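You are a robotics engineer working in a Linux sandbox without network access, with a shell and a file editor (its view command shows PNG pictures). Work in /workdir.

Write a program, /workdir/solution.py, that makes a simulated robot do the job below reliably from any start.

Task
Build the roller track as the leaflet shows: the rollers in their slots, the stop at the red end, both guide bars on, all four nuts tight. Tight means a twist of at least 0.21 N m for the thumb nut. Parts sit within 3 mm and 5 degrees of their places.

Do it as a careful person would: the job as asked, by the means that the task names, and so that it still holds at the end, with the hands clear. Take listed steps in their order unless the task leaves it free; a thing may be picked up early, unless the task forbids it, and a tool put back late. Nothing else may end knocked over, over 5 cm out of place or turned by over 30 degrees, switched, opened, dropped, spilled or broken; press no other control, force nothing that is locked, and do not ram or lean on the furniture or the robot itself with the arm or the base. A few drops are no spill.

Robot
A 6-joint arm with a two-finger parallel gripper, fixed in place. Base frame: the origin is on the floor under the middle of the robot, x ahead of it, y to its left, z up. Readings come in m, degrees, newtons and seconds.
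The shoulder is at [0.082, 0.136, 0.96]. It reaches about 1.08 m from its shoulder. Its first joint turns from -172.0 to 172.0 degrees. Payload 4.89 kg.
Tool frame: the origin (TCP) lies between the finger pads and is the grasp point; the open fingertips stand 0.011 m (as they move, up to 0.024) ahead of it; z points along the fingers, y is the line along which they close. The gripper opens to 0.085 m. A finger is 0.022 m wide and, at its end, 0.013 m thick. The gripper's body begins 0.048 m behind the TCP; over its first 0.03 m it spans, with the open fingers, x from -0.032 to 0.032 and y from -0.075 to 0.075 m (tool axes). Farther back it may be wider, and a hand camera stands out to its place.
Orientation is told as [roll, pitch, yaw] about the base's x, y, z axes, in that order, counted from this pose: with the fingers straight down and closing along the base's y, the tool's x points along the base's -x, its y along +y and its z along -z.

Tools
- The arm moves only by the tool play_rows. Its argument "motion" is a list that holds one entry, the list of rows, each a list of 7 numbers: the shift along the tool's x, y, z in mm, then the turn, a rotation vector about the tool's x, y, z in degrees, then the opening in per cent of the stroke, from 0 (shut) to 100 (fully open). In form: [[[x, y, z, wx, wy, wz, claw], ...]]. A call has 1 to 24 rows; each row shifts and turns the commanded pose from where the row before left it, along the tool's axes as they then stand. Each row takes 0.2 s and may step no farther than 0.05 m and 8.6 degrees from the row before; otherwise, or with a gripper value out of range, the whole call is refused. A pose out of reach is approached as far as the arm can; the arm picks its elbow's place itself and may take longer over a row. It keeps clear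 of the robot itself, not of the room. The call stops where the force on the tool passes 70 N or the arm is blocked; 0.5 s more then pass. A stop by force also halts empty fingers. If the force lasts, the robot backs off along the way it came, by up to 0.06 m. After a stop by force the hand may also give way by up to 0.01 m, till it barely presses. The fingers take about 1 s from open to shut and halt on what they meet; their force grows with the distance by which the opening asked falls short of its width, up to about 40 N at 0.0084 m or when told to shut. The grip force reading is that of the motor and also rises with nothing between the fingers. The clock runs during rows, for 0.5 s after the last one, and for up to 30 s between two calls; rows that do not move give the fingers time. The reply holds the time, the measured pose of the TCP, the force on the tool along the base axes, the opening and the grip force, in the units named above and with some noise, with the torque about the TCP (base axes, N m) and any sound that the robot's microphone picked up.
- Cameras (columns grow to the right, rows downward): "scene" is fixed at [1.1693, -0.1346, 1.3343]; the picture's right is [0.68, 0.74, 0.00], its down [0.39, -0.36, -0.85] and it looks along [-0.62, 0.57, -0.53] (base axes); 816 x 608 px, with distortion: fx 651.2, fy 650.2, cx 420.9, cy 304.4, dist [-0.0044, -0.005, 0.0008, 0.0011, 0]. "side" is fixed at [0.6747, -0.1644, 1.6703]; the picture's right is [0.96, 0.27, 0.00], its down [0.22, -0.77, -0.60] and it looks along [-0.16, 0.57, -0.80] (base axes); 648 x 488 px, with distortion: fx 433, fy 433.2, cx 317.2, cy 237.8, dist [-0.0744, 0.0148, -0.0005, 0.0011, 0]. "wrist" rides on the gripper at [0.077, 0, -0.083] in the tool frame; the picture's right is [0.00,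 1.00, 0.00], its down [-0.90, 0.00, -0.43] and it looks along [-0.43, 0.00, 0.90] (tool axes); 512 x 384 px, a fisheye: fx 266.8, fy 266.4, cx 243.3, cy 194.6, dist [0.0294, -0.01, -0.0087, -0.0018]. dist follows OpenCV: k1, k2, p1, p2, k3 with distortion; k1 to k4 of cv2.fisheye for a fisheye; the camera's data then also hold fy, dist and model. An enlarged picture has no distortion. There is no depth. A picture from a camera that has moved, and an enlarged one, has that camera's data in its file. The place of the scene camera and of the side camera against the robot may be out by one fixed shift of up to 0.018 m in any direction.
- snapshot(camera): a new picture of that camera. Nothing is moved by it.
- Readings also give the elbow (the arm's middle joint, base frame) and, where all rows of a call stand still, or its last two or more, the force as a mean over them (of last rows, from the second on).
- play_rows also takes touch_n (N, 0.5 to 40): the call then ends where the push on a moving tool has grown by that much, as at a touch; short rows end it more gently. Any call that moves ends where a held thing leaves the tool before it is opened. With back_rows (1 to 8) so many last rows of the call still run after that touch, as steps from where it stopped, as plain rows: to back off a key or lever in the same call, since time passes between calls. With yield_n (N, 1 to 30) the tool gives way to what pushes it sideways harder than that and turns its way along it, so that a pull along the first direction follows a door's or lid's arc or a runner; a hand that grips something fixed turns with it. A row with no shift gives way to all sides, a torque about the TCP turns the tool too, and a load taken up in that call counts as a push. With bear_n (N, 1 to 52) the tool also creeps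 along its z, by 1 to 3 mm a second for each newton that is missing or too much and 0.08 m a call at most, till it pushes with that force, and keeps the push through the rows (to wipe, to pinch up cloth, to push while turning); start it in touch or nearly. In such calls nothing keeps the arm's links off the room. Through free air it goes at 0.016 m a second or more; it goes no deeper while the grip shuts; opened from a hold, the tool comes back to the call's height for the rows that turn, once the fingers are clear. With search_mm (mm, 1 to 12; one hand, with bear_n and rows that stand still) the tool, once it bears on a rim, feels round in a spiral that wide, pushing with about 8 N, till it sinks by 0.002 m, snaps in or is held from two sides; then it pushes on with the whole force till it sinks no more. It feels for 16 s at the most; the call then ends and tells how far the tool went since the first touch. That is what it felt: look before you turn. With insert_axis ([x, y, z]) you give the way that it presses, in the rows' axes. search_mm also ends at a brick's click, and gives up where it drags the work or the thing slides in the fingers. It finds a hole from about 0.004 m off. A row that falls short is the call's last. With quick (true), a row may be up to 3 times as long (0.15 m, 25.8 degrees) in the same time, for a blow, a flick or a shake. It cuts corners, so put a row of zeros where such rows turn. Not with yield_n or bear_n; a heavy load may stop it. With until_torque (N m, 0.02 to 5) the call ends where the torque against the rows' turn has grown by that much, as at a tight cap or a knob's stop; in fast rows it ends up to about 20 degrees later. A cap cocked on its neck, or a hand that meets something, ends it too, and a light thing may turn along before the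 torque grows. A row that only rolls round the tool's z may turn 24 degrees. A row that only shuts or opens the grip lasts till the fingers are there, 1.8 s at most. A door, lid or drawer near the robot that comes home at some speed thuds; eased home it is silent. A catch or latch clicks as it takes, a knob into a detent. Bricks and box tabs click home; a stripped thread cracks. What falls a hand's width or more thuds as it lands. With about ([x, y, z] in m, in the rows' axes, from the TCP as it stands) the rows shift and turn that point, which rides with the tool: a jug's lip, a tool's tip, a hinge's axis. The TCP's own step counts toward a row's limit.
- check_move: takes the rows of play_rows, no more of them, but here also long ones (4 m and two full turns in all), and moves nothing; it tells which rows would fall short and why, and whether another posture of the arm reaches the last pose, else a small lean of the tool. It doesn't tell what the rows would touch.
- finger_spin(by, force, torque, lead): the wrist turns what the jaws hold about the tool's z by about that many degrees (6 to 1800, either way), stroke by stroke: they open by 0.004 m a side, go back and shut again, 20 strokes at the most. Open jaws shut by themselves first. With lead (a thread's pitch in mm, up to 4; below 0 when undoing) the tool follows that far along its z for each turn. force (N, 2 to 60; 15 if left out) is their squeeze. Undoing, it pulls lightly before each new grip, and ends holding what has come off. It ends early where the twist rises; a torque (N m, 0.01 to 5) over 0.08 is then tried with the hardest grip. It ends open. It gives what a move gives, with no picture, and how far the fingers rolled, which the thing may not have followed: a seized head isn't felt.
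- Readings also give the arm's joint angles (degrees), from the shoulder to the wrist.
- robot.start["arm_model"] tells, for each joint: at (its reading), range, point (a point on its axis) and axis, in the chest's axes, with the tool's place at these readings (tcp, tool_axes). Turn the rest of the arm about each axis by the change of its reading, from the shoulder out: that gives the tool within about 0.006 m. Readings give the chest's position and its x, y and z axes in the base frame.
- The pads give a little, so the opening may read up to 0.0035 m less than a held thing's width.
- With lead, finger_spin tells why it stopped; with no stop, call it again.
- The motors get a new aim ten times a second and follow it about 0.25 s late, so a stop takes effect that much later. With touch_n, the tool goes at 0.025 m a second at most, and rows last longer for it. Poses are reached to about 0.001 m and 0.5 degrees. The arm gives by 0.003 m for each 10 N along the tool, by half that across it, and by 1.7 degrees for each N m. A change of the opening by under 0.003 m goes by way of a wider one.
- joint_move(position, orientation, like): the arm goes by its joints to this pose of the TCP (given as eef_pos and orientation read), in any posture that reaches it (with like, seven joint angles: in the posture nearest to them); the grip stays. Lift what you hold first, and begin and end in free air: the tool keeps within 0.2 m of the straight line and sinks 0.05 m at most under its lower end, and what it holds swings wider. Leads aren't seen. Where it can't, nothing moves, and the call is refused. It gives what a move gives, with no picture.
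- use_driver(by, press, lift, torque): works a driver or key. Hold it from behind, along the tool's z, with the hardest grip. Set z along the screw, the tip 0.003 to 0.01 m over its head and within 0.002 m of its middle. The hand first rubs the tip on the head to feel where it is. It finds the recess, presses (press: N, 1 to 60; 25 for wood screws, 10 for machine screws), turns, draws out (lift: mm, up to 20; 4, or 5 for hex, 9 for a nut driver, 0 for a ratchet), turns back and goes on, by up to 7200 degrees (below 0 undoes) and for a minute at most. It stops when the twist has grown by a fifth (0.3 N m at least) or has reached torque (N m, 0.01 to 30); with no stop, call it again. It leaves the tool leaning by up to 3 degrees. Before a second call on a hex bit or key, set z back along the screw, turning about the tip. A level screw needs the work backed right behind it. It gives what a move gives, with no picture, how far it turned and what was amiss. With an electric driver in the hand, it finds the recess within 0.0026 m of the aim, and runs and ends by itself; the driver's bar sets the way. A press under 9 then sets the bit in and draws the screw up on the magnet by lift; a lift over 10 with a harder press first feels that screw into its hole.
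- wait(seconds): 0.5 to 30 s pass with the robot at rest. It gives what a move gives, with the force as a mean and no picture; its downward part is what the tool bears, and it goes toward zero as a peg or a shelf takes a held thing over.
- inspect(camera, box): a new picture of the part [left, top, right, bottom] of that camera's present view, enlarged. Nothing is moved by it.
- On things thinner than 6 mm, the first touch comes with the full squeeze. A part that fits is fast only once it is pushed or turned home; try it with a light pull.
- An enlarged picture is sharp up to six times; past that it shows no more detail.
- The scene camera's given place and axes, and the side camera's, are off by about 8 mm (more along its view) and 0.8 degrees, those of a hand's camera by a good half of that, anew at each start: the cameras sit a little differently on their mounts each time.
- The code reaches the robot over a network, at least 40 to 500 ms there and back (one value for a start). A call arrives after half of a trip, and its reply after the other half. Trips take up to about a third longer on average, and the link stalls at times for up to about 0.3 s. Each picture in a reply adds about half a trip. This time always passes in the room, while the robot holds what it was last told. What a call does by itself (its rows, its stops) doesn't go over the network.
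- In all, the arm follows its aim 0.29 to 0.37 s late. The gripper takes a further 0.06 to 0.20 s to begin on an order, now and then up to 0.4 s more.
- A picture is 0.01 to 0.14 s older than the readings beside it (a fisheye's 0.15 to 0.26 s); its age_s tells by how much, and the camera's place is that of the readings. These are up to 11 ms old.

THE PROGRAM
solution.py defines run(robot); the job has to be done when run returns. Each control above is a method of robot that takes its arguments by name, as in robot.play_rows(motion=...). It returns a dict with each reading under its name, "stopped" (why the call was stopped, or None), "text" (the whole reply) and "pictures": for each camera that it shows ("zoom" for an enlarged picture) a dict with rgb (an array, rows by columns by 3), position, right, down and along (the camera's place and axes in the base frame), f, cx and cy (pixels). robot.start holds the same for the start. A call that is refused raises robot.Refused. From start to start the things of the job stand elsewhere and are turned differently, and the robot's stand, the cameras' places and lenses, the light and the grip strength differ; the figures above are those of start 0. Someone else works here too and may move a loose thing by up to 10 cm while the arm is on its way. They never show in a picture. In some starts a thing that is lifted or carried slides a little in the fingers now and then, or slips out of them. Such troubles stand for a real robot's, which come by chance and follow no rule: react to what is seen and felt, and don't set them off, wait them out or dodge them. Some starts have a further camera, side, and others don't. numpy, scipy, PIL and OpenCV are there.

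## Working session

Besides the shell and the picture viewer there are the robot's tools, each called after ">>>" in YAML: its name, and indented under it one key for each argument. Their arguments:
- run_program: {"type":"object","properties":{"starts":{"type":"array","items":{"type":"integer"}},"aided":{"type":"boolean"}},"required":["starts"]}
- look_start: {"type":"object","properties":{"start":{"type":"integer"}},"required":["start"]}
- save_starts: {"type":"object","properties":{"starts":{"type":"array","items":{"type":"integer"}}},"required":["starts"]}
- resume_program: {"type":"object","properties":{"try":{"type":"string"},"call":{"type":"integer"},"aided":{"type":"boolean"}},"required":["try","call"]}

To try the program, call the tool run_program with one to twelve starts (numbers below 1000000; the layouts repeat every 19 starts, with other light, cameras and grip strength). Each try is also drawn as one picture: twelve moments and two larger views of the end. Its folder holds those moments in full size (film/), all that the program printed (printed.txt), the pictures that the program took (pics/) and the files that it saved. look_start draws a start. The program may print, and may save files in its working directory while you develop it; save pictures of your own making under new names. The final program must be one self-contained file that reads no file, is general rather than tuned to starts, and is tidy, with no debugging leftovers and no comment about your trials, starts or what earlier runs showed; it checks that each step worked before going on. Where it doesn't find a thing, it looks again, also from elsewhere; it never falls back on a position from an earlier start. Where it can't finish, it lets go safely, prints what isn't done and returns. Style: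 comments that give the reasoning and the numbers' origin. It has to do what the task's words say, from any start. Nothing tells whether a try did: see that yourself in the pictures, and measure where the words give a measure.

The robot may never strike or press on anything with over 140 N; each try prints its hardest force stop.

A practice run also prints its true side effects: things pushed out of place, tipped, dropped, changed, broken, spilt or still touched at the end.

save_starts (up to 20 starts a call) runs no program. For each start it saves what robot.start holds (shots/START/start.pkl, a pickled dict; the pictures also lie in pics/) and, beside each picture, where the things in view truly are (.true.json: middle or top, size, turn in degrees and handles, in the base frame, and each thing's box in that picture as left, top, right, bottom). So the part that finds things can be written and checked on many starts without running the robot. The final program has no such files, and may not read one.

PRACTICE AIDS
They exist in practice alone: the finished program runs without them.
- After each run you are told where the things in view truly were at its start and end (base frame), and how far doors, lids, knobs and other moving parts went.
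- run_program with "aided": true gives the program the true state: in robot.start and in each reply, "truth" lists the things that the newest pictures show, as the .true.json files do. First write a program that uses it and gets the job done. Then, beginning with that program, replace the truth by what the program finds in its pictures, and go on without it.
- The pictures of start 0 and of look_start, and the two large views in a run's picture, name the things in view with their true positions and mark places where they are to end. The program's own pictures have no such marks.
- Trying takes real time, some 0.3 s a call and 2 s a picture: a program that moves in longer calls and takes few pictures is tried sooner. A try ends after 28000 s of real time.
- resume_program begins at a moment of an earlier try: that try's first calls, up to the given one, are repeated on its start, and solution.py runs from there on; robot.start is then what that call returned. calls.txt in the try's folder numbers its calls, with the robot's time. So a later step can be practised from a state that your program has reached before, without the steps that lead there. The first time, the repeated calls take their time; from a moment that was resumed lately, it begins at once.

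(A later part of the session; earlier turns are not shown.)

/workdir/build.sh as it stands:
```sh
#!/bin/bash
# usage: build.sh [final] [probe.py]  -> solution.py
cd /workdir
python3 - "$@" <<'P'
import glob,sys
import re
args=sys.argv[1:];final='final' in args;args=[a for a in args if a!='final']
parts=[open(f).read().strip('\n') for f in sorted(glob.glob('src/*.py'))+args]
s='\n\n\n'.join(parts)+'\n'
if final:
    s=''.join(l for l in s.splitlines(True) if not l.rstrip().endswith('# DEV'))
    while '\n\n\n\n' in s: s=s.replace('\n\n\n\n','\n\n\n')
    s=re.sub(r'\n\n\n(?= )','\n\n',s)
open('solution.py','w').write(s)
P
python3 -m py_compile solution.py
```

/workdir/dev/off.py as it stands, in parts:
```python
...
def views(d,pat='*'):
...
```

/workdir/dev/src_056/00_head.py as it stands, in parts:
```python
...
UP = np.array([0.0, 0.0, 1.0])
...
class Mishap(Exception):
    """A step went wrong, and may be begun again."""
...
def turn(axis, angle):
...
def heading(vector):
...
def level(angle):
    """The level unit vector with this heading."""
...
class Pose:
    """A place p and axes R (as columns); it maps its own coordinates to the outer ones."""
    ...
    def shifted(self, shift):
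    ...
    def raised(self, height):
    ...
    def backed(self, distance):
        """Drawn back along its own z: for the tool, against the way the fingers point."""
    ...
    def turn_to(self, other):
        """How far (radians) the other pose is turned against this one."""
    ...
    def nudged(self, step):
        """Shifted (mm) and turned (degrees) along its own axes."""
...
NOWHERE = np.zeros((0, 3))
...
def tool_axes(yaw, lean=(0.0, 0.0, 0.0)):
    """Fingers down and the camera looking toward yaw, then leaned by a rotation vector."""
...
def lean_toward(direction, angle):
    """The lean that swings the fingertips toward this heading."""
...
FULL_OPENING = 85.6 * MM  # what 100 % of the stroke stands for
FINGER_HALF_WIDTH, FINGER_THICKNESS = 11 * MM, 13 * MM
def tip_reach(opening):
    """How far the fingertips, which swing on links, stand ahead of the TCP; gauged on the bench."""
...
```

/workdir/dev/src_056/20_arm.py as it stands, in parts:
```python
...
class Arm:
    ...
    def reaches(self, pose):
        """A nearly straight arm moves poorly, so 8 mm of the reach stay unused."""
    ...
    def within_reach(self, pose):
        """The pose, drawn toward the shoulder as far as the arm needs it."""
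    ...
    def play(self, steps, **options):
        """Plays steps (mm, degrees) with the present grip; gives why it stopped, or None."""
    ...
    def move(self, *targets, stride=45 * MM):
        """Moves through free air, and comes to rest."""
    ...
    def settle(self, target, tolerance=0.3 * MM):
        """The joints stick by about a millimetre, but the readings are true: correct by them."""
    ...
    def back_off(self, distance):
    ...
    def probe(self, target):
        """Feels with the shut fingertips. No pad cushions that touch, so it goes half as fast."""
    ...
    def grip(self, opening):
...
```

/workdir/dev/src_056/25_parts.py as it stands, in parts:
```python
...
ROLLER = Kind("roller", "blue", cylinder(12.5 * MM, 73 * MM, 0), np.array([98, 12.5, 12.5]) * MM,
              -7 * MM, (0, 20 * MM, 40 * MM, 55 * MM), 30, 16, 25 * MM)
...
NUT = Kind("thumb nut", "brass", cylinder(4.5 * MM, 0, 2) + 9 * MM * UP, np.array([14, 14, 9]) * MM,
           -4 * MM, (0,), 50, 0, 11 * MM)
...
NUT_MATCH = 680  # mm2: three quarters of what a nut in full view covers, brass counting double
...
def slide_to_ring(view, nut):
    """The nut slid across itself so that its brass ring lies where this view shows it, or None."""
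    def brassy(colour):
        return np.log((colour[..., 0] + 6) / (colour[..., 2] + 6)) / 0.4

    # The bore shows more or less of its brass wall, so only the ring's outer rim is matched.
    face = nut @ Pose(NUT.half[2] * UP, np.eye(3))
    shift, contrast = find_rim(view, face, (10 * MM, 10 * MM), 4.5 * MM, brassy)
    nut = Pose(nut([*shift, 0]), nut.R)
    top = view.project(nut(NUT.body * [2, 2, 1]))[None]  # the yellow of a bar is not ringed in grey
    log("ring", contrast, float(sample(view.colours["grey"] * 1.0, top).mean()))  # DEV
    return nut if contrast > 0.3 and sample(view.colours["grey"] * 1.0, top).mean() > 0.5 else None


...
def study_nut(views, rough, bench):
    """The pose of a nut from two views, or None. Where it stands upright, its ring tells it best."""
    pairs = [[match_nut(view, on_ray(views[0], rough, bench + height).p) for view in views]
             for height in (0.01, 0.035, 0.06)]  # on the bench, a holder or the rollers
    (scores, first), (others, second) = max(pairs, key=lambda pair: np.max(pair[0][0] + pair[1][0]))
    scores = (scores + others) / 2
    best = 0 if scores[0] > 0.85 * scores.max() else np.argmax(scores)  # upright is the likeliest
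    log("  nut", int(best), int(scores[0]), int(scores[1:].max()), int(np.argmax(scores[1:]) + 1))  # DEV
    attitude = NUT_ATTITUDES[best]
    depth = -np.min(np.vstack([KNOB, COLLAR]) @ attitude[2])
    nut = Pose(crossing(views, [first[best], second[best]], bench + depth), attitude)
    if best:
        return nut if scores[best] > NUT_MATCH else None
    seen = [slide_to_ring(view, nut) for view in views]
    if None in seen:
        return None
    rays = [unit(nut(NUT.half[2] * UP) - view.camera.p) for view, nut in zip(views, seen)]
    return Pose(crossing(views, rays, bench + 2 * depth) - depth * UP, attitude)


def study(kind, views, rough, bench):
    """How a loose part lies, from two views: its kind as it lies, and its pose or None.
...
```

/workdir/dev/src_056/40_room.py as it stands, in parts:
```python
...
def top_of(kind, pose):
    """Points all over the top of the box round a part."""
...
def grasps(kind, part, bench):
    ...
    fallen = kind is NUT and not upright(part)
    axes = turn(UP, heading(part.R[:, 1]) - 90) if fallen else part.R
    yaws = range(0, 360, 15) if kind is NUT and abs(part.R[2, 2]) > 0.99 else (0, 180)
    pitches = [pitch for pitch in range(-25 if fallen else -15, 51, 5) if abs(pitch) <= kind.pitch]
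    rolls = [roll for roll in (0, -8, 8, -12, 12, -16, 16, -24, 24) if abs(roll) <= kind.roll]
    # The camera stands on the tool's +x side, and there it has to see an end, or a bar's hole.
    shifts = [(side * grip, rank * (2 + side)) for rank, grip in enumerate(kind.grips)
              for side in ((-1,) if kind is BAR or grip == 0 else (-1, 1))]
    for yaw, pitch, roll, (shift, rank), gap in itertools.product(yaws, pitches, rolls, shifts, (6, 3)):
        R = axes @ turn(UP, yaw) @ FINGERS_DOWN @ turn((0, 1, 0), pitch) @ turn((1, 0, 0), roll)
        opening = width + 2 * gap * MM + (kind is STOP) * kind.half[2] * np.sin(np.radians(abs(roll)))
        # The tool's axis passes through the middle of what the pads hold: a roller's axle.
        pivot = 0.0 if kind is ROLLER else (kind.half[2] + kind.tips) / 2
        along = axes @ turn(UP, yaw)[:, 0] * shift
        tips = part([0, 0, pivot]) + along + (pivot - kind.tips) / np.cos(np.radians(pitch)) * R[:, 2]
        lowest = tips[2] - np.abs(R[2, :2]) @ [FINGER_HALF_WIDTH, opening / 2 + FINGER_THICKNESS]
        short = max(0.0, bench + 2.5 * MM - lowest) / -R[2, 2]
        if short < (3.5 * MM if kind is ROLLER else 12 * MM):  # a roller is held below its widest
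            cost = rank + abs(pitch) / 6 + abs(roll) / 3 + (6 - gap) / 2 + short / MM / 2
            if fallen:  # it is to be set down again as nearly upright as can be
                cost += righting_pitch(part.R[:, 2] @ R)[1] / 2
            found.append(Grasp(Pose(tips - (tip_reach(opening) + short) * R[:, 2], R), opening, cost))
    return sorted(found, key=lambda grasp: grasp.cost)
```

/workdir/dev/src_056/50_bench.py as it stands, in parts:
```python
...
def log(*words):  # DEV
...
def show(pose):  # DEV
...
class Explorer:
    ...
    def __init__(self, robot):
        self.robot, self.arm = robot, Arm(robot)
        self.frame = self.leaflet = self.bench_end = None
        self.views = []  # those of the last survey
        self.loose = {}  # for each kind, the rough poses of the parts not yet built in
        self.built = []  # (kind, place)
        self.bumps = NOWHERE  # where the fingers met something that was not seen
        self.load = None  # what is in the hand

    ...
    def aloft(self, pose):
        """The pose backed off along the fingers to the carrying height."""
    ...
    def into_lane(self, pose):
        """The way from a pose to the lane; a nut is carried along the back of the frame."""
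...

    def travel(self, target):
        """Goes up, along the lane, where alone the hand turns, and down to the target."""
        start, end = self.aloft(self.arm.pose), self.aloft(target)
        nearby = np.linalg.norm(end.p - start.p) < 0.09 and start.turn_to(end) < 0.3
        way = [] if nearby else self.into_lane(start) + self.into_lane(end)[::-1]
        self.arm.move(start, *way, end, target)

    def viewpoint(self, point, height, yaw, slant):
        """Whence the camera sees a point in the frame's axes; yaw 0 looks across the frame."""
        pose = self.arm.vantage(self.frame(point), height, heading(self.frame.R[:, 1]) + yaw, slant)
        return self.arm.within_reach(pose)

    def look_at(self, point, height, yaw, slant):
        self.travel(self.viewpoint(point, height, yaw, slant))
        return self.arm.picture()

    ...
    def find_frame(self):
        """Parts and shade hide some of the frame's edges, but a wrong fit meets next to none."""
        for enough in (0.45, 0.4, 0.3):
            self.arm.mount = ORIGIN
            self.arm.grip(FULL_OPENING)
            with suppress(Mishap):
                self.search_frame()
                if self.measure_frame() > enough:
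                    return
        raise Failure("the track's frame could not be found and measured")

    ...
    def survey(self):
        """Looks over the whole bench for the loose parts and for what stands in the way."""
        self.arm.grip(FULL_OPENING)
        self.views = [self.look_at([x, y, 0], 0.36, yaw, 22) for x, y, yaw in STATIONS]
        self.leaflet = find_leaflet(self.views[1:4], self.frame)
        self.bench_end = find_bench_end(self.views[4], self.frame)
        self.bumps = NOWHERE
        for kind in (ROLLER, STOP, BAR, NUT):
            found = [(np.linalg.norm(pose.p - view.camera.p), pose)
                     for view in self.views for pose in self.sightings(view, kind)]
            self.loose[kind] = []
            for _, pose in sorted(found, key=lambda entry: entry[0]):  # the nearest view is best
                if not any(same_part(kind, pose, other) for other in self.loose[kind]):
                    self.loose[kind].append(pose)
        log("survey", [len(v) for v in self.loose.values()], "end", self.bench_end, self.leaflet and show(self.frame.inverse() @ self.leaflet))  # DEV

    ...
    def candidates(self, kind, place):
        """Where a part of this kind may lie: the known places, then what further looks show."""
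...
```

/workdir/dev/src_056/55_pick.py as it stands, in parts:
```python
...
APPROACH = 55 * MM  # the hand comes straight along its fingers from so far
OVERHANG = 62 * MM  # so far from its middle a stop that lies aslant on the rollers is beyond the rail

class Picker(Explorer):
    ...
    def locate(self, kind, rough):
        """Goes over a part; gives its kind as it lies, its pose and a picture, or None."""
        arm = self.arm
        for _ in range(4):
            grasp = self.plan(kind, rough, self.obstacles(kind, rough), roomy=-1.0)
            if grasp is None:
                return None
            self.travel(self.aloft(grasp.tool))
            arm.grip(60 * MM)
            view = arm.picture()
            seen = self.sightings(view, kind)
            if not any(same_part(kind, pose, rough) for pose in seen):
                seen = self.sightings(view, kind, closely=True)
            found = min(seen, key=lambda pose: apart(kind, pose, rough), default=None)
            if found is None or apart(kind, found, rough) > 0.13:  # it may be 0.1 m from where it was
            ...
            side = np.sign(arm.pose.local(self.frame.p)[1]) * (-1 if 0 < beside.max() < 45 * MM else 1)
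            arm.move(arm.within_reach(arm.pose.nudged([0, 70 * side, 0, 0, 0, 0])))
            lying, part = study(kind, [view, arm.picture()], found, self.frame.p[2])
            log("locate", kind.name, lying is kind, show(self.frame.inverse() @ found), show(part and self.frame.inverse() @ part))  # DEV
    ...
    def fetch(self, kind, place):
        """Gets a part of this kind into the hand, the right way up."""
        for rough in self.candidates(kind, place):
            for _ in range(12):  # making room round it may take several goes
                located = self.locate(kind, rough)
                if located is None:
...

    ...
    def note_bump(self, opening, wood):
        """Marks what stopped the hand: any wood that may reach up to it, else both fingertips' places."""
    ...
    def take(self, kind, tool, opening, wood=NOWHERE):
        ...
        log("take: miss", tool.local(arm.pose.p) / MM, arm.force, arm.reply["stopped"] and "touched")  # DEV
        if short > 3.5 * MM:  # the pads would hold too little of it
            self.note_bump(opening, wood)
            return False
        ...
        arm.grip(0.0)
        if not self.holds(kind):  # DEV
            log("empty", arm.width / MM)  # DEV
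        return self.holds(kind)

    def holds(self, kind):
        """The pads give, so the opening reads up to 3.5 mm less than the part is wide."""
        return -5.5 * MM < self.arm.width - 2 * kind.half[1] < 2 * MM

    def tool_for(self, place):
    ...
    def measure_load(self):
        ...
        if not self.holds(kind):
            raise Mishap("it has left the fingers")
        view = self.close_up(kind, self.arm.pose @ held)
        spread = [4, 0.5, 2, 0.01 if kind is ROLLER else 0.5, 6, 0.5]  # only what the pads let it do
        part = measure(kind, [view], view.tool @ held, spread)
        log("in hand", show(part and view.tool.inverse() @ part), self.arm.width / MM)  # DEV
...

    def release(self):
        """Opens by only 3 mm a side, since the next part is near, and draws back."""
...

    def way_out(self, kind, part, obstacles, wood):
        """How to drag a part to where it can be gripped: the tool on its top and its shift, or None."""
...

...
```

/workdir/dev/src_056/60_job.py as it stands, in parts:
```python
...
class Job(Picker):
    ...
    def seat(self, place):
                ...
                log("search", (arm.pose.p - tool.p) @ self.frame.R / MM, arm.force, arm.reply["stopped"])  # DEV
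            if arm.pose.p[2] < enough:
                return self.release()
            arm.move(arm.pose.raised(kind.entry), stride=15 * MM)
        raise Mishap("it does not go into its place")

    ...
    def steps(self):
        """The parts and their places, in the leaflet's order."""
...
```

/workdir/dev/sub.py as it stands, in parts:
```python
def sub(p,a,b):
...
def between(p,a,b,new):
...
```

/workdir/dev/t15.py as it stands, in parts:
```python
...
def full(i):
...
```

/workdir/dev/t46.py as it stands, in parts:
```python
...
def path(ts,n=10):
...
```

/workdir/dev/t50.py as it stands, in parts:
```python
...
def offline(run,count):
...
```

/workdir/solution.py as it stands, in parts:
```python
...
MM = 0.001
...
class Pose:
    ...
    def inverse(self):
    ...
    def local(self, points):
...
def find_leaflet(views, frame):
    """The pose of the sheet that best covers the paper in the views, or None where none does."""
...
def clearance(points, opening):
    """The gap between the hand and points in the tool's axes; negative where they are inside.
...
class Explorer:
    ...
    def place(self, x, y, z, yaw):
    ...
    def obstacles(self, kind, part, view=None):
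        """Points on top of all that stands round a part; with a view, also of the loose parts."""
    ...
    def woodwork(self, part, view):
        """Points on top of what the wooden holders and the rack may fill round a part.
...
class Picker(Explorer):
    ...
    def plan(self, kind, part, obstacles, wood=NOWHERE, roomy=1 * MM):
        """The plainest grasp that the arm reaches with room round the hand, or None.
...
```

View /workdir/view/a.png

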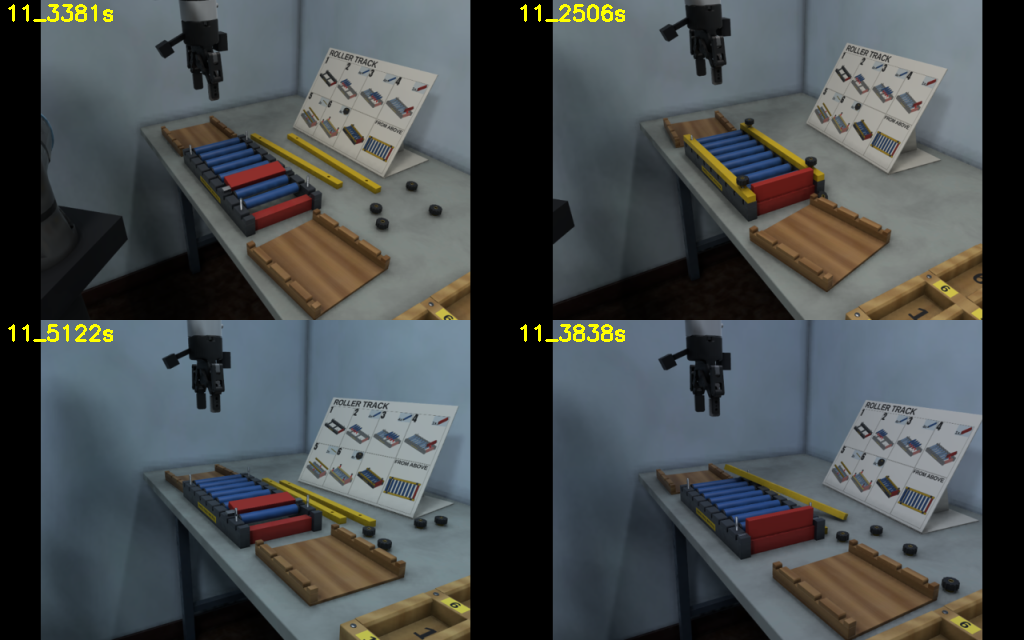

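```bash
cd /workdir; for f in runs/0[345]*/log.txt; do awk -v d=$f '/^  nut/{r=$3/$4; b=$2; n=$0} /^locate thumb/{if(r<1.1 && r>0.72)print substr(d,6,13), sprintf("%.2f",r), n, substr($0,45,60)}' $f; done | awk '{k=$1" "$2; if(!(k in s)){s[k]=1; print}}' | cut -c1-120; for k in roller end guide; do echo $k; for d in runs/03[257]_* runs/046_* runs/050_* runs/057_*; do [ -f $d/log.txt ] && awk -v K=$k '/^locate/{k=$2} /^in hand/{if(k==K)print $NF}' $d/log.txt; done | sort -n | uniq -c | awk '{printf "%s:%s ",$2,$1}'; echo; done
```

```text
032_start18/l 1.10   nut 0 936 852 18  0.0 45.0] [285.5 260.7 9.0] [0.0 0.0 45.0]
037_start101/ 1.10   nut 0 949 866 17  0.0 45.0] [355.9 223.4 9.0] [0.0 0.0 45.0]
037_start105/ 0.89   nut 0 864 973 10  0.0 45.1] [217.5 270.6 9.0] [0.0 0.0 45.1]
037_start105/ 0.82   nut 10 734 892 10 0 0.0 45.1] [-260.8 141.3 12.0] [0.0 45.0 -179.9]
037_start110/ 1.09   nut 0 928 852 18  0.0 45.0] [241.2 257.9 9.0] [0.0 0.0 45.0]
046_start114/ 0.94   nut 0 579 615 28 0.0 44.9] [46.8 126.4 9.0] [0.0 0.0 44.9]
046_start132/ 0.79   nut 34 625 794 34  0.0 45.0] [-73.7 196.8 13.5] [-180.0 90.0 0.0]
050_start219/ 1.10   nut 0 950 866 18  0.0 44.9] [212.5 304.3 9.0] [0.0 0.0 44.9]
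057_start300/ 0.88   nut 0 540 613 47 0 0.0 45.0] [-228.5 -92.0 36.3] [0.0 0.0 45.0]
057_start300/ 1.06   nut 0 897 846 23 0 0.0 45.0] [-267.4 129.3 9.0] [0.0 0.0 45.0]
057_start301/ 0.86   nut 0 804 939 18  0.0 45.1] [204.6 224.9 9.0] [0.0 0.0 45.1]
057_start301/ 0.84   nut 5 706 838 5 0.0 45.1] [157.1 33.8 46.7] [0.0 45.0 105.1]
057_start301/ 0.83   nut 5 737 893 5 0.0 45.1] [157.6 33.0 45.1] [0.0 45.0 105.1]
057_start301/ 0.81   nut 5 727 894 5 0.0 45.1] [157.4 33.6 47.1] [0.0 45.0 105.1]
057_start301/ 0.82   nut 5 725 887 5 0.0 45.1] [157.8 32.3 43.5] [0.0 45.0 105.1]
057_start301/ 0.72   nut 5 582 807 5 0.0 45.1] [157.6 32.7 47.8] [0.0 45.0 105.1]
057_start303/ 0.97   nut 0 716 741 22 0.0 45.0] [223.9 82.1 9.0] [0.0 0.0 45.0]
057_start303/ 0.93   nut 0 681 729 22 0.0 45.0] [223.5 82.0 12.5] [0.0 0.0 45.0]
057_start303/ 0.88   nut 0 563 640 53 0.0 45.0] [222.7 81.6 9.0] [0.0 0.0 45.0]
057_start303/ 0.96   nut 0 733 761 23 0.0 45.0] [223.6 82.5 9.0] [0.0 0.0 45.0]
057_start303/ 0.94   nut 0 691 733 22 0.0 45.0] [222.7 82.3 9.0] [0.0 0.0 45.0]
057_start303/ 0.81   nut 23 615 757 23 0.0 45.0] [214.9 79.5 12.0] [-0.0 45.0 15.0]
057_start303/ 0.90   nut 0 682 758 22 0.0 45.0] [224.5 83.0 12.8] [0.0 0.0 45.0]
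057_start303/ 0.82   nut 24 591 724 24 0.0 45.0] [215.5 77.8 12.0] [0.0 45.0 30.0]
057_start303/ 1.03   nut 0 773 753 22 0.0 45.0] [223.4 82.9 9.0] [0.0 0.0 45.0]
057_start303/ 0.83   nut 23 619 746 23 0.0 45.0] [215.1 79.2 12.0] [-0.0 45.0 15.0]
057_start303/ 0.87   nut 0 664 767 22 0.0 45.0] [221.5 81.7 9.0] [0.0 0.0 45.0]
057_start303/ 0.86   nut 0 645 753 22 0.0 45.0] [222.2 82.2 9.0] [0.0 0.0 45.0]
057_start303/ 0.84   nut 23 630 746 23 0.0 45.0] [214.7 79.3 12.0] [-0.0 45.0 15.0]
057_start304/ 0.79   nut 18 628 799 18  0.0 45.0] [302.7 125.3 12.0] [0.0 45.0 -60.0]
057_start304/ 0.86   nut 0 841 976 18  0.0 45.0] [478.7 129.1 9.0] [0.0 0.0 45.0]
057_start304/ 0.83   nut 22 800 960 22 0 0.0 45.0] [-165.9 166.7 12.0] [0.0 45.0 -0.0]
057_start304/ 0.81   nut 34 650 801 34 0 0.0 45.0] [-144.8 197.9 13.5] [-180.0 90.0 0.0]
roller
23.9:1 24.0:3 24.1:17 24.2:37 24.3:93 24.4:92 24.5:89 24.6:46 24.7:24 24.8:11 24.9:11 25.0:6 
end
15.7:3 15.8:4 15.9:7 16.0:14 16.1:17 16.2:5 16.3:1 16.4:1 42.1:1 42.2:1 42.7:1 43.8:1 
guide
19.5:1 19.7:5 19.8:13 19.9:10 20.0:34 20.1:25 20.2:7 20.3:3 20.4:2 20.5:1 20.8:3 
```

>>> save_starts:
  starts: [301,302,303,306,307]

```text
shots/301: start.pkl, pics/000_scene.true.json, pics/000_wrist.true.json, pics/000_side.true.json
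shots/302: start.pkl, pics/000_scene.true.json, pics/000_wrist.true.json, pics/000_side.true.json
shots/303: start.pkl, pics/000_scene.true.json, pics/000_wrist.true.json, pics/000_side.true.json
shots/306: start.pkl, pics/000_scene.true.json, pics/000_wrist.true.json, pics/000_side.true.json
shots/307: start.pkl, pics/000_scene.true.json, pics/000_wrist.true.json, pics/000_side.true.json
```

```bash
cd /workdir; cat dev/off.py; ls runs/057_start303/pics | wc -l; ls runs/057_start303/pics | tail -70 | grep png | tr '\n' ' '; tail -30 runs/057_start303/calls.txt | cut -c1-100; cat runs/057_start303/printed.txt | tail -30 | cut -c1-200
```

```text
import sys,glob,json,importlib
sys.path.insert(0,'/workdir');sys.path.insert(0,'/workdir/dev')
import solution as S
from solution import *
from mont import mont
np.set_printoptions(precision=4,suppress=True,linewidth=160)
def pic(f):
    c=json.load(open(f[:-4]+'.json' if f.endswith('.png') else f));c['rgb']=cv2.imread(f.rsplit('.',1)[0]+'.png')[...,::-1].copy();return c
def views(d,pat='*'):
    out=[]
    for f in sorted(glob.glob(glob.glob('/workdir/runs/'+d)[0]+'/pics/'+pat+'.json')):
        v=View(pic(f));v.name=f.split('/')[-1][:-5];out.append(v)
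    return out
624
822_zoom.png 843_wrist.png 845_wrist.png 848_zoom.png 857_zoom.png 868_zoom.png 871_wrist.png 873_wrist.png 876_zoom.png 891_zoom.png 901_zoom.png 905_wrist.png 907_wrist.png 910_zoom.png 924_wrist.png 926_wrist.png 928_wrist.png 930_wrist.png 932_wrist.png 934_wrist.png 937_wrist.png 939_wrist.png 942_zoom.png 960_wrist.png 962_wrist.png 964_wrist.png 966_wrist.png 968_wrist.png 970_wrist.png 973_wrist.png 975_wrist.png 978_zoom.png 987_wrist.png 989_wrist.png 994_zoom.png 1234 2444.9 s play_rows
1235 2451.4 s play_rows
1236 2453.3 s play_rows
1237 2453.4 s snapshot
1238 2455.7 s play_rows
1239 2459.6 s play_rows
1240 2459.7 s snapshot
1241 2462.2 s play_rows
1242 2468.8 s play_rows
1243 2470.7 s play_rows
1244 2470.8 s snapshot
1245 2474.3 s play_rows
1246 2478.3 s play_rows
1247 2478.3 s snapshot
1248 2480.6 s play_rows
1249 2481.9 s play_rows
1250 2483.3 s play_rows
1251 2484.6 s play_rows
1252 2488.2 s play_rows
1253 2488.2 s snapshot
1254 2491.4 s play_rows
1255 2491.5 s snapshot
1256 2495.3 s play_rows
1257 2495.4 s snapshot
1258 2499.2 s play_rows
1259 2499.2 s snapshot
1260 2502.6 s play_rows
1261 2502.7 s snapshot
1262 2506.3 s play_rows
1263 2506.3 s snapshot
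Not finished: no loose thumb nut was found that could be picked up. Still to be built in: thumb nut.
```

```bash
cd /workdir; ./build.sh; P=runs/057_start303/pics; python3 dev/mont.py view/a.png 3 0.85 $P/905_wrist.png $P/907_wrist.png $P/910_zoom.png $P/973_wrist.png $P/975_wrist.png $P/978_zoom.png; ls $P | sort -n | grep png | tail -60 | tr '\n' ' '
```

```text
1157_wrist.png 1161_wrist.png 1163_wrist.png 1166_wrist.png 1168_wrist.png 1171_wrist.png 1173_wrist.png 1176_wrist.png 1178_wrist.png 1181_wrist.png 1183_wrist.png 1186_wrist.png 1190_wrist.png 1193_wrist.png 1196_wrist.png 1199_wrist.png 1202_wrist.png 1205_wrist.png 1208_wrist.png 1211_wrist.png 1214_wrist.png 1217_wrist.png 1221_wrist.png 1225_wrist.png 1229_wrist.png 1233_wrist.png 1237_wrist.png 1240_wrist.png 1243_wrist.png 1245_wrist.png 1247_wrist.png 1249_wrist.png 1251_wrist.png 1253_wrist.png 1256_wrist.png 1259_wrist.png 1262_wrist.png 1265_wrist.png 1268_wrist.png 1271_wrist.png 1274_wrist.png 1277_wrist.png 1281_wrist.png 1284_wrist.png 1287_wrist.png 1290_wrist.png 1294_wrist.png 1297_wrist.png 1301_wrist.png 1305_wrist.png 1309_wrist.png 1312_wrist.png 1316_wrist.png 1319_wrist.png 1325_wrist.png 1327_wrist.png 1329_wrist.png 1331_wrist.png 1333_wrist.png 1335_wrist.png 
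```

View /workdir/view/a.png

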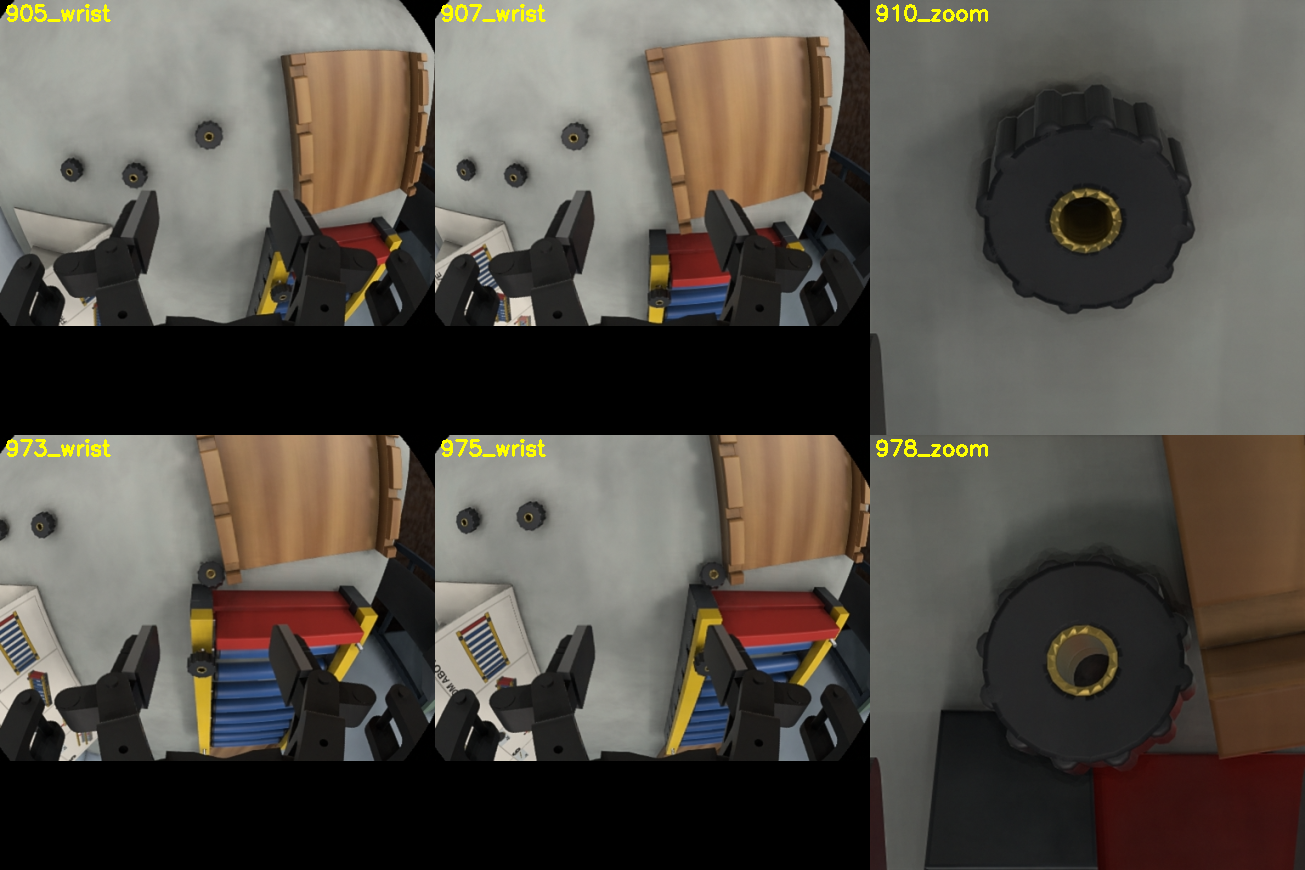

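```bash
cd /workdir
cp -r src dev/src_057; cat dev/sub.py; python3 - <<'P'
import sys;sys.path.insert(0,'dev')
from sub import *
sub('25_parts.py','''    best = 0 if scores[0] > 0.85 * scores.max() else np.argmax(scores)  # upright is the likeliest
''','''    best = np.argmax(scores) if scores.max() > NUT_MATCH else 0  # half hidden, only its ring can tell
''')
sub('25_parts.py','''        return nut if scores[best] > NUT_MATCH else None
''','''        return nut
''')
P
./build.sh; cat > dev/t58.py <<'P'
import sys;sys.path.insert(0,'/workdir/dev')
from t50 import *
import solution
solution.log=lambda *a:print('   ',*[np.round(w,2) if isinstance(w,(float,np.ndarray)) else w for w in a])
def survey(job,V,names):
    job.views=[V(n,0.085) for n in names]
    job.leaflet=find_leaflet(job.views[1:4],job.frame)
def case(job,V,kind,a,b,rough):
    v1,v2=V(a),V(b)
    rough=job.place(*np.array(rough[:3])*MM,rough[3])
    lying,part=study(kind,[v1,v2],rough,job.frame.p[2])
    print('part',lying is kind,show(part and job.frame.inverse()@part))
    if part is None: return
    ob,wood=job.obstacles(lying,part,v1),job.woodwork(part,v1)
    g=job.plan(lying,part,ob,wood)
    print('grasp',g and (show(job.frame.inverse()@g.tool),g.opening,g.cost,clearance(g.tool.local(ob),g.opening),clearance(g.tool.local(wood),g.opening)))
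    w=job.way_out(lying,part,ob,wood)
    print('way',w and (show(job.frame.inverse()@w[0]),w[1]@job.frame.R/MM))
    return lying,part,ob,wood,v1
def plot(job,part,sets,name='view/b.png',span=.12):
    img=np.full((700,700,3),255,np.uint8);c=job.frame.local(part.p)
    for pts,col in sets:
        for q in job.frame.local(pts):
            u,v=(350+(q[0]-c[0])/span*350,350-(q[1]-c[1])/span*350)
            k=np.clip(q[2]/.08,0.15,1)
            cv2.circle(img,(int(u),int(v)),3,tuple(int(255-(255-x)*k) for x in col),-1)
    cv2.circle(img,(350,350),int(.014/span*350),(0,160,0),2);cv2.imwrite(name,img)
if __name__=='__main__':
    job,V=offline('057_start303',12)
    survey(job,V,['960','962','964','966','968','970'])
    r=case(job,V,NUT,'973','975',[222,82,9,0])
    plot(job,r[1],[(r[2],(0,0,0)),(r[3],(0,0,255))])
P
python3 dev/t58.py
```

```text
def sub(p,a,b):
    p='/workdir/src/'+p
    s=open(p).read();assert s.count(a)==1,(p,a,s.count(a));open(p,'w').write(s.replace(a,b))
def between(p,a,b,new):
    p='/workdir/src/'+p
    s=open(p).read();assert s.count(a)==1,(p,a,s.count(a));i=s.index(a);j=s.index(b,i) if b else len(s);open(p,'w').write(s[:i]+new+s[j:])
      nut 22 716 743 22
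part True [215.8 81.6 12.0] [-0.0 45.0 0.0]
grasp ('[221.7 81.6 29.0] [180.0 15.0 0.0]', np.float64(0.04), np.float64(2.5), np.float64(0.0041427929148968), np.float64(-0.013004418775652723))
way ('[223.8 81.6 52.2] [-180.0 0.0 -180.0]', array([18.    ,  0.0034,  0.    ]))
```

View /workdir/view/b.png

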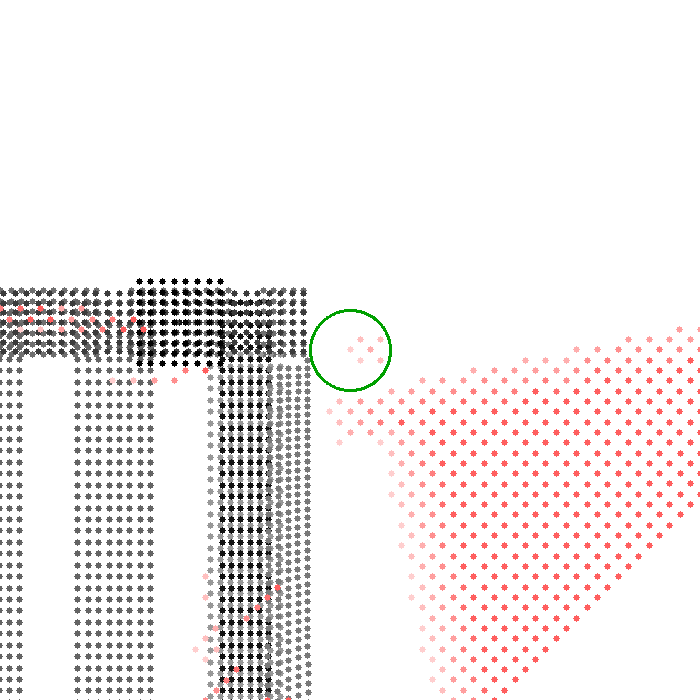

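```bash
cd /workdir; n=$(grep -n "FALL" runs/057_start306/log.txt | tail -1 | cut -d: -f1); tail -n +$n runs/057_start306/log.txt | grep -E "^locate|^drag|^MISHAP|^BUILT|^survey|^NOWAY|^BUMP|^near|^empty|^FORCE|^STUCK" | cut -c1-130 | head -50; python3 dev/mont.py view/a.png 2 0.8 $(ls runs/057_start306/film/* | sed -n '8,11p')
```

```text
MISHAP let fall [-68.7 -36.8 151.2] [-179.9 0.1 -179.6] 27.0 1234.5
survey [0, 1, 3, 4] end -0.54 [86.1 389.1 133.5] [64.0 0.0 -4.3]
locate guide bar True [-37.4 86.5 8.0] [0.0 0.0 9.0] [-55.5 88.0 51.0] [2.1 1.8 8.7]
drag [-4.95 32.63  0.  ] [-5.24 32.02 -8.86] [-0.7  0.9  0.1] time_s: 1298.2
locate guide bar False [-58.3 119.5 8.0] [0.0 0.0 -157.1] [-39.5 128.6 50.0] [2.3 -9.3 -156.7]
near None grasp [0.0 0.0 26.7] [180.0 0.0 180.0] 28.0
locate guide bar True [-77.6 110.6 8.0] [0.0 0.0 -157.0] None
locate guide bar True [-70.7 136.7 8.0] [0.0 0.0 -5.5] [-75.6 137.3 8.0] [0.0 0.0 -5.5]
NOWAY
locate guide bar True [-16.5 131.2 8.0] [0.0 0.0 -5.5] [-17.4 131.6 8.0] [0.0 0.0 -5.4]
BUMP 4 [-15.6 134.9 76.6] [179.3 0.3 -95.6] 0.0
drag [ 2.65 27.87  0.  ] [ 0.72 -0.67 36.67] [1.  0.7 1.3] time_s: 1395.7
locate guide bar True [-16.7 131.5 8.0] [0.0 0.0 -5.5] [-17.4 131.7 8.0] [0.0 0.0 -5.4]
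NOWAY
locate guide bar True [-16.7 131.6 8.0] [0.0 0.0 -5.4] [-16.5 131.6 8.0] [0.0 0.0 -5.5]
NOWAY
locate guide bar True [-16.9 131.4 8.0] [0.0 0.0 -5.5] [-16.9 131.6 8.0] [0.0 0.0 -5.5]
NOWAY
locate guide bar True [-16.7 131.7 8.0] [0.0 0.0 -5.5] [-17.0 131.6 8.0] [0.0 0.0 -5.5]
NOWAY
locate guide bar True [-16.5 131.5 8.0] [0.0 0.0 -5.5] [-16.0 131.6 8.0] [0.0 0.0 -5.5]
NOWAY
locate guide bar True [-16.6 131.5 8.0] [0.0 0.0 -5.5] [-16.6 131.7 8.0] [0.0 0.0 -5.5]
NOWAY
locate guide bar True [-16.9 131.4 8.0] [0.0 0.0 -5.5] [-16.5 131.7 8.0] [0.0 0.0 -5.5]
NOWAY
locate guide bar True [-16.6 131.5 8.0] [0.0 0.0 -5.6] [-16.2 131.8 8.0] [0.0 0.0 -5.4]
NOWAY
locate guide bar True [-16.7 131.4 8.0] [0.0 0.0 -5.5] [-16.9 131.6 8.0] [0.0 0.0 -5.5]
NOWAY
locate guide bar True [-16.7 131.8 8.0] [0.0 0.0 -5.5] [-16.8 131.7 8.0] [0.0 0.0 -5.4]
NOWAY
locate guide bar True [22.4 127.5 8.0] [0.0 0.0 174.7] [25.7 128.3 8.0] [0.0 0.0 174.6]
locate guide bar True [85.5 123.6 8.0] [0.0 0.0 174.5] None
survey [0, 1, 2, 4] end -0.54 [86.1 389.1 133.5] [64.0 0.0 -4.3]
locate guide bar True [-28.4 132.2 8.0] [0.0 0.0 -5.5] [-17.0 131.6 8.0] [0.0 0.0 -5.4]
BUMP 4 [-15.9 135.2 76.1] [179.8 0.2 -95.2] 0.0
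drag [ 2.65 27.87  0.  ] [ 0.1  -0.3  36.17] [ 0.1 -0.3  1.3] time_s: 1630.3
locate guide bar True [-16.4 131.6 8.0] [0.0 0.0 -5.4] [-16.3 131.7 8.0] [0.0 0.0 -5.5]
NOWAY
locate guide bar True [-16.7 131.4 8.0] [0.0 0.0 -5.5] [-17.2 131.6 8.0] [0.0 0.0 -5.5]
NOWAY
locate guide bar True [-16.8 131.3 8.0] [0.0 0.0 -5.5] [-17.2 131.5 8.0] [0.0 0.0 -5.5]
NOWAY
locate guide bar True [-16.6 131.4 8.0] [0.0 0.0 -5.5] [-16.8 131.6 8.0] [0.0 0.0 -5.4]
NOWAY
locate guide bar True [-16.6 131.2 8.0] [0.0 0.0 -5.6] [-16.4 131.5 8.0] [0.0 0.0 -5.5]
NOWAY
locate guide bar True [-16.8 131.4 8.0] [0.0 0.0 -5.5] [-17.3 131.6 8.0] [0.0 0.0 -5.4]
NOWAY
```

View /workdir/view/a.png

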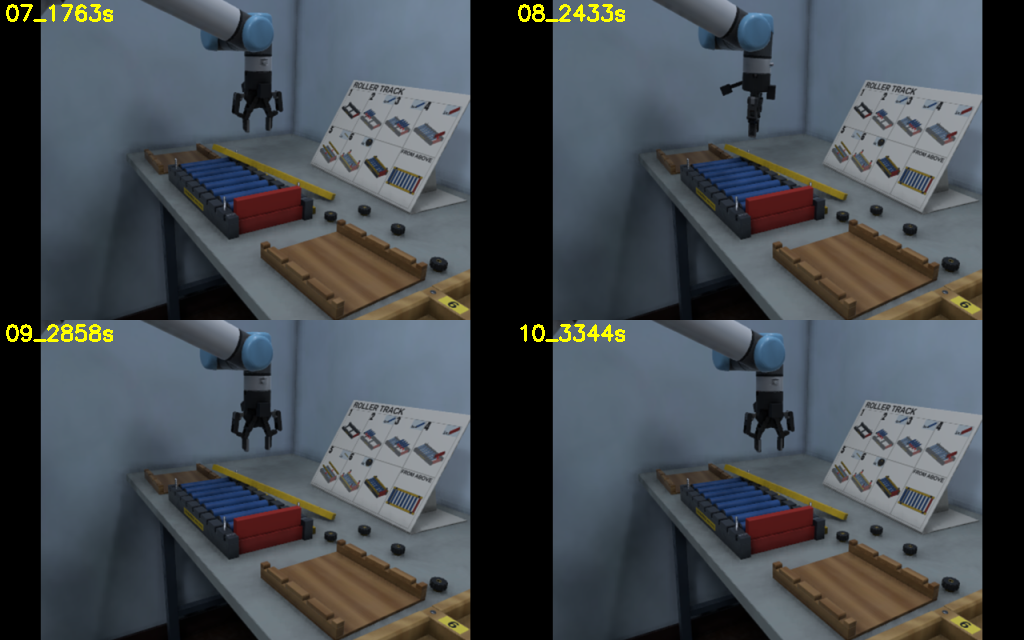

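```bash
cd /workdir; python3 - <<'P'
import sys;sys.path.insert(0,'dev')
from sub import *
# shallower holds
sub('40_room.py','''    for yaw, pitch, roll, (shift, rank), gap in itertools.product(yaws, pitches, rolls, shifts, (6, 3)):
''','''    # Gap (mm) and shortfall: a part that lies between the rollers leaves only its top to the fingers.
    holds = [(gap, short) for gap in (6, 3) for short in (0.0, 5 * MM)]
    for yaw, pitch, roll, (shift, rank), (gap, least) in itertools.product(yaws, pitches, rolls, shifts,
                                                                           holds):
''')
sub('40_room.py','''        short = max(0.0, bench + 2.5 * MM - lowest) / -R[2, 2]
''','''        short = max(least, (bench + 2.5 * MM - lowest) / -R[2, 2])
''')
sub('40_room.py','''(6 - gap) / 2 + short / MM / 2
''','''(6 - gap) / 2 + (short + least) / MM / 2
''')
# travel with an opening
between('50_bench.py','    def travel(self, target):','    def viewpoint(','''    def travel(self, target, opening=None):
        """Goes up, along the lane, where alone the hand turns and opens, and down to the target."""
        start, end = self.aloft(self.arm.pose), self.aloft(target)
        nearby = np.linalg.norm(end.p - start.p) < 0.09 and start.turn_to(end) < 0.3
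        way, onward = [start], [end, target]
        if not nearby:
            way, onward = way + self.into_lane(start), self.into_lane(end)[::-1] + onward
        if opening is not None and abs(opening - self.arm.width) > 3 * MM:
            self.arm.move(*way)
            self.arm.grip(opening)
            way = []
        self.arm.move(*way, *onward)

    def kept_clear(self, pose):
        """A pose aloft, drawn toward the frame until the open hand is off the wall and the leaflet."""
        fixtures, inward = self.fixtures(), level(heading(self.frame.p - pose.p))
        for _ in range(20):
            if clearance(pose.local(fixtures), LOOK_OPENING) > 5 * MM:
                break
            pose = pose.shifted(10 * MM * inward)
        return self.arm.within_reach(pose)

''')
sub('50_bench.py','''LANE = ''','''LOOK_OPENING = 60 * MM  # a part shows between the fingers, and the hand is not at its widest
LANE = ''')
sub('50_bench.py','''        self.travel(self.viewpoint(point, height, yaw, slant))
''','''        self.travel(self.viewpoint(point, height, yaw, slant), FULL_OPENING)
''')
sub('50_bench.py','''        self.arm.grip(FULL_OPENING)
        self.views = ''','''        self.views = ''')
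sub('50_bench.py','''        self.bumps = NOWHERE
        for kind in (ROLLER''','''        for kind in (ROLLER''')
sub('50_bench.py','''                    self.arm.grip(FULL_OPENING)
                    self.travel(pose)
''','''                    self.travel(pose, FULL_OPENING)
''')
sub('60_job.py','''        self.arm.grip(FULL_OPENING)
        views = ''','''        views = ''')
sub('55_pick.py','''            self.travel(self.aloft(grasp.tool))
            arm.grip(60 * MM)
''','''            self.travel(self.kept_clear(self.aloft(grasp.tool)), LOOK_OPENING)
''')
sub('55_pick.py','''            arm.move(arm.within_reach(arm.pose.nudged([0, 70 * side, 0, 0, 0, 0])))
''','''            arm.move(self.kept_clear(arm.pose.nudged([0, 70 * side, 0, 0, 0, 0])))
''')
sub('55_pick.py','''        for rough in self.candidates(kind, place):
''','''        for rough in self.candidates(kind, place):
            self.bumps = NOWHERE  # what was met round another part may since have moved
''')
# holds
sub('55_pick.py','''        if short > 3.5 * MM:  # the pads would hold too little of it
''','''        if short > (3.5 if kind is ROLLER else 6) * MM:  # the pads would hold too little of it
''')
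sub('55_pick.py','''        if not self.holds(kind):  # DEV
            log("empty", arm.width / MM)  # DEV
        return self.holds(kind)

    def holds(self, kind):
        """The pads give, so the opening reads up to 3.5 mm less than the part is wide."""
        return -5.5 * MM < self.arm.width - 2 * kind.half[1] < 2 * MM
''','''        if not self.holds(kind):  # DEV
            log("empty", arm.width / MM)  # DEV
        return self.holds(kind)

    def holds(self, kind):
        """The opening reads up to 3.5 mm less as the pads give, and as much more on a part askew."""
        return abs(self.arm.width - 2 * kind.half[1]) < 5 * MM
''')
sub('55_pick.py','''            raise Mishap("it has left the fingers")
''','''            raise Mishap("it has left the fingers")
        if kind is NUT and self.arm.width > 2 * NUT.half[1] + MM:
            raise Mishap("it is held askew")
''')
# the nut must have sunk on its stud, not beside it
sub('60_job.py','''            if arm.pose.p[2] < enough:
                return self.release()
            arm.move(arm.pose.raised(kind.entry), stride=15 * MM)
''','''            astray = np.linalg.norm((arm.pose.p - tool.p)[:2]) > 4 * MM  # then it sank beside its stud
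            if arm.pose.p[2] < enough and not astray:
                return self.release()
            arm.move(arm.pose.raised(kind.entry), stride=15 * MM)
''')
between('55_pick.py','    def way_out(self',None,'''    def presses(self, kind, part, way, distance):
        """The tool poses on a part's top from which it is dragged this way, each with its shift.

        The shut fingers are narrowest along the tool's x.
        """
        top = np.array([*part.p[:2], top_of(kind, part)[:, 2].max()])
        if kind is not ROLLER:
            for aside, yaw in itertools.product((0, 4 * MM, 8 * MM), (0, 180)):
                tool = Pose(top + aside * way, tool_axes(heading(way) + yaw)).backed(tip_reach(0.0))
                yield tool, way * (distance + PAD_GIVE)
            return
        # A roller rolls along under the fingertips, so it is best begun at their front edge. By
        # the wall the hand leans away: the plug clears it from 35 degrees on, the camera from 50.
        for (lean, yaw), aside in itertools.product(((0, 0), (0, 180), (20, 0), (35, 0), (50, 180)),
                                                    np.arange(-6, 7, 3) * MM):
            R = tool_axes(heading(way) + yaw, lean_toward(heading(-way), lean))
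            face = R[:, 0] * np.sign(R[:, 0] @ way)
            tool = Pose(top - kind.half[2] * UP + aside * face, R).backed(kind.half[2] + tip_reach(0.0))
            yield tool, (way + face) * min(distance, FINGER_HALF_WIDTH - aside)

    def way_out(self, kind, part, obstacles, wood):
        """How to drag a part to where it can be gripped: the tool on its top and its shift, or None."""
        def free(place):  # other loose parts are as low as this one, and give way
            gaps = np.abs(place.local(firm)[:, :2]) - kind.half[:2]
            return gaps.max(axis=1).min(initial=1.0) > 5 * MM

        top, around = top_of(kind, part)[:, 2].max(), np.vstack([obstacles, wood])
        firm = np.vstack([obstacles[obstacles[:, 2] > top + 10 * MM], self.bumps])
        ways = [turn(UP, angle) @ level(heading(part.R[:, 1]))
                for angle in range(0, 360, 30 if kind is NUT else 180)]
        for distance in np.arange(10, 61, 5) * MM:
            farthest = distance + (kind is not ROLLER) * PAD_GIVE
            ways = [way for way in ways if free(part.shifted(way * farthest))]
            for way in ways:
                if self.plan(kind, part.shifted(way * distance), obstacles, roomy=4 * MM) is None:
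                    continue
                for tool, shift in self.presses(kind, part, way, distance):
                    if (self.arm.reaches(tool.backed(0.03)) and clearance(tool.local(around), 0) > 2 * MM
                            and clearance(tool.shifted(shift).local(obstacles), 0) > 0):
                        return tool, shift
        return None

    def drag(self, kind, part, obstacles, wood):
        """Slides a part that has no room for the fingers into the open, by pressing on its top."""
        arm, way = self.arm, self.way_out(kind, part, obstacles, wood)
        if way is None:
            log("NOWAY")  # DEV
            return
        tool, shift = way
        self.travel(tool.backed(0.05), 0.0)
        arm.settle(tool.backed(0.035), 0.6 * MM)
        touched = arm.probe(tool.backed(-9 * MM))
        if tool.local(arm.pose.p)[2] < -6 * MM:
            self.note_bump(0.0, wood)
        elif touched:
            arm.play(arm.steps([arm.pose.shifted(shift)], 4 * MM), bear_n=8)
        log("drag", shift @ self.frame.R / MM, (arm.pose.p - tool.p) @ self.frame.R / MM, arm.force, show(self.frame.inverse() @ tool))  # DEV
        arm.back_off(0.05)
''')
sub('55_pick.py','''OVERHANG = ''','''PAD_GIVE = 8 * MM  # the pads give by so much before a part slides under them
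OVERHANG = ''')
P
./build.sh; cat dev/p_rack.py; cat dev/p_resume.py; python3 dev/t58.py
```

```text
def run(robot):
    job = Job(robot)
    arm = job.arm
    job.find_frame()
    job.survey()
    kind, place = job.steps()[7]
    rough = max(job.loose[kind], key=lambda pose: job.frame.local(pose.p)[0])
    _, part, view = job.locate(kind, rough)
    way = part.R[:, 1] * np.sign(part.R[:, 1] @ job.frame.R[:, 0])
    tool = Pose(part.p - 0.028 * way + (tip_reach(0) - 0.003) * UP, tool_axes(heading(way)))
    if not arm.reaches(tool):
        tool = Pose(tool.p, tool_axes(heading(way) + 180))
    arm.grip(0.0)
    job.travel(tool.raised(0.06))
    arm.feel(tool, 3)
    arm.feel(arm.pose.shifted(0.08 * way), 5, 1.5 * MM)
    arm.move(arm.pose.shifted(-0.003 * way), arm.pose.shifted(-0.003 * way).raised(0.08), stride=0.01)
    job.survey()
    job.loose[kind] = [max(job.loose[kind], key=lambda pose: job.frame.local(pose.p)[0])]
    job.build_in(kind, place)
def resumed(robot, run, count, claw=100.0):
    import pickle
    s = pickle.load(open(f"/workdir/runs/{run}/state.pkl", "rb"))
    import os
    n = int(run.split('start')[1])
    first = pickle.load(open(f"/workdir/shots/{n if os.path.exists(f'/workdir/shots/{n}') else n % 19}/start.pkl", "rb"))
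    class Wrapped:
        start = first
        def __getattr__(self, name): return getattr(robot, name)
    job = Job(Wrapped())
    arm = job.arm
    arm._note(robot.start); arm.claw = claw
    job.frame, arm.mount, arm.tint, arm.lens = Pose(*s[:2]), Pose(*s[2:4]), s[4], Pose(*s[5:7])
    arm.rim = View(robot.snapshot(camera="wrist")["pictures"]["wrist"])
    job.bench_end = -0.54
    places = job.steps()
    job.built = places[:count]
    job.places = places
    pickle.dump(s, open("state.pkl", "wb"))
    return job


def true_near(job, name, point, radius=0.05):
    reply = job.robot.snapshot(camera="wrist")
    return [(np.round(job.frame.local(t["centre"]) / MM).tolist(), t["yaw"], t["tilt"]) for t in reply.get("truth", [])
            if t["name"] == name and np.linalg.norm(np.array(t["centre"]) - point) < radius]
      nut 22 716 743 22
part True [215.8 81.6 12.0] [-0.0 45.0 0.0]
grasp ('[221.7 81.6 29.0] [180.0 15.0 0.0]', np.float64(0.04), np.float64(2.5), np.float64(0.0041427929148968), np.float64(-0.013004418775652723))
way ('[223.8 81.6 52.2] [-180.0 0.0 -180.0]', array([18.    ,  0.0034,  0.    ]))
```

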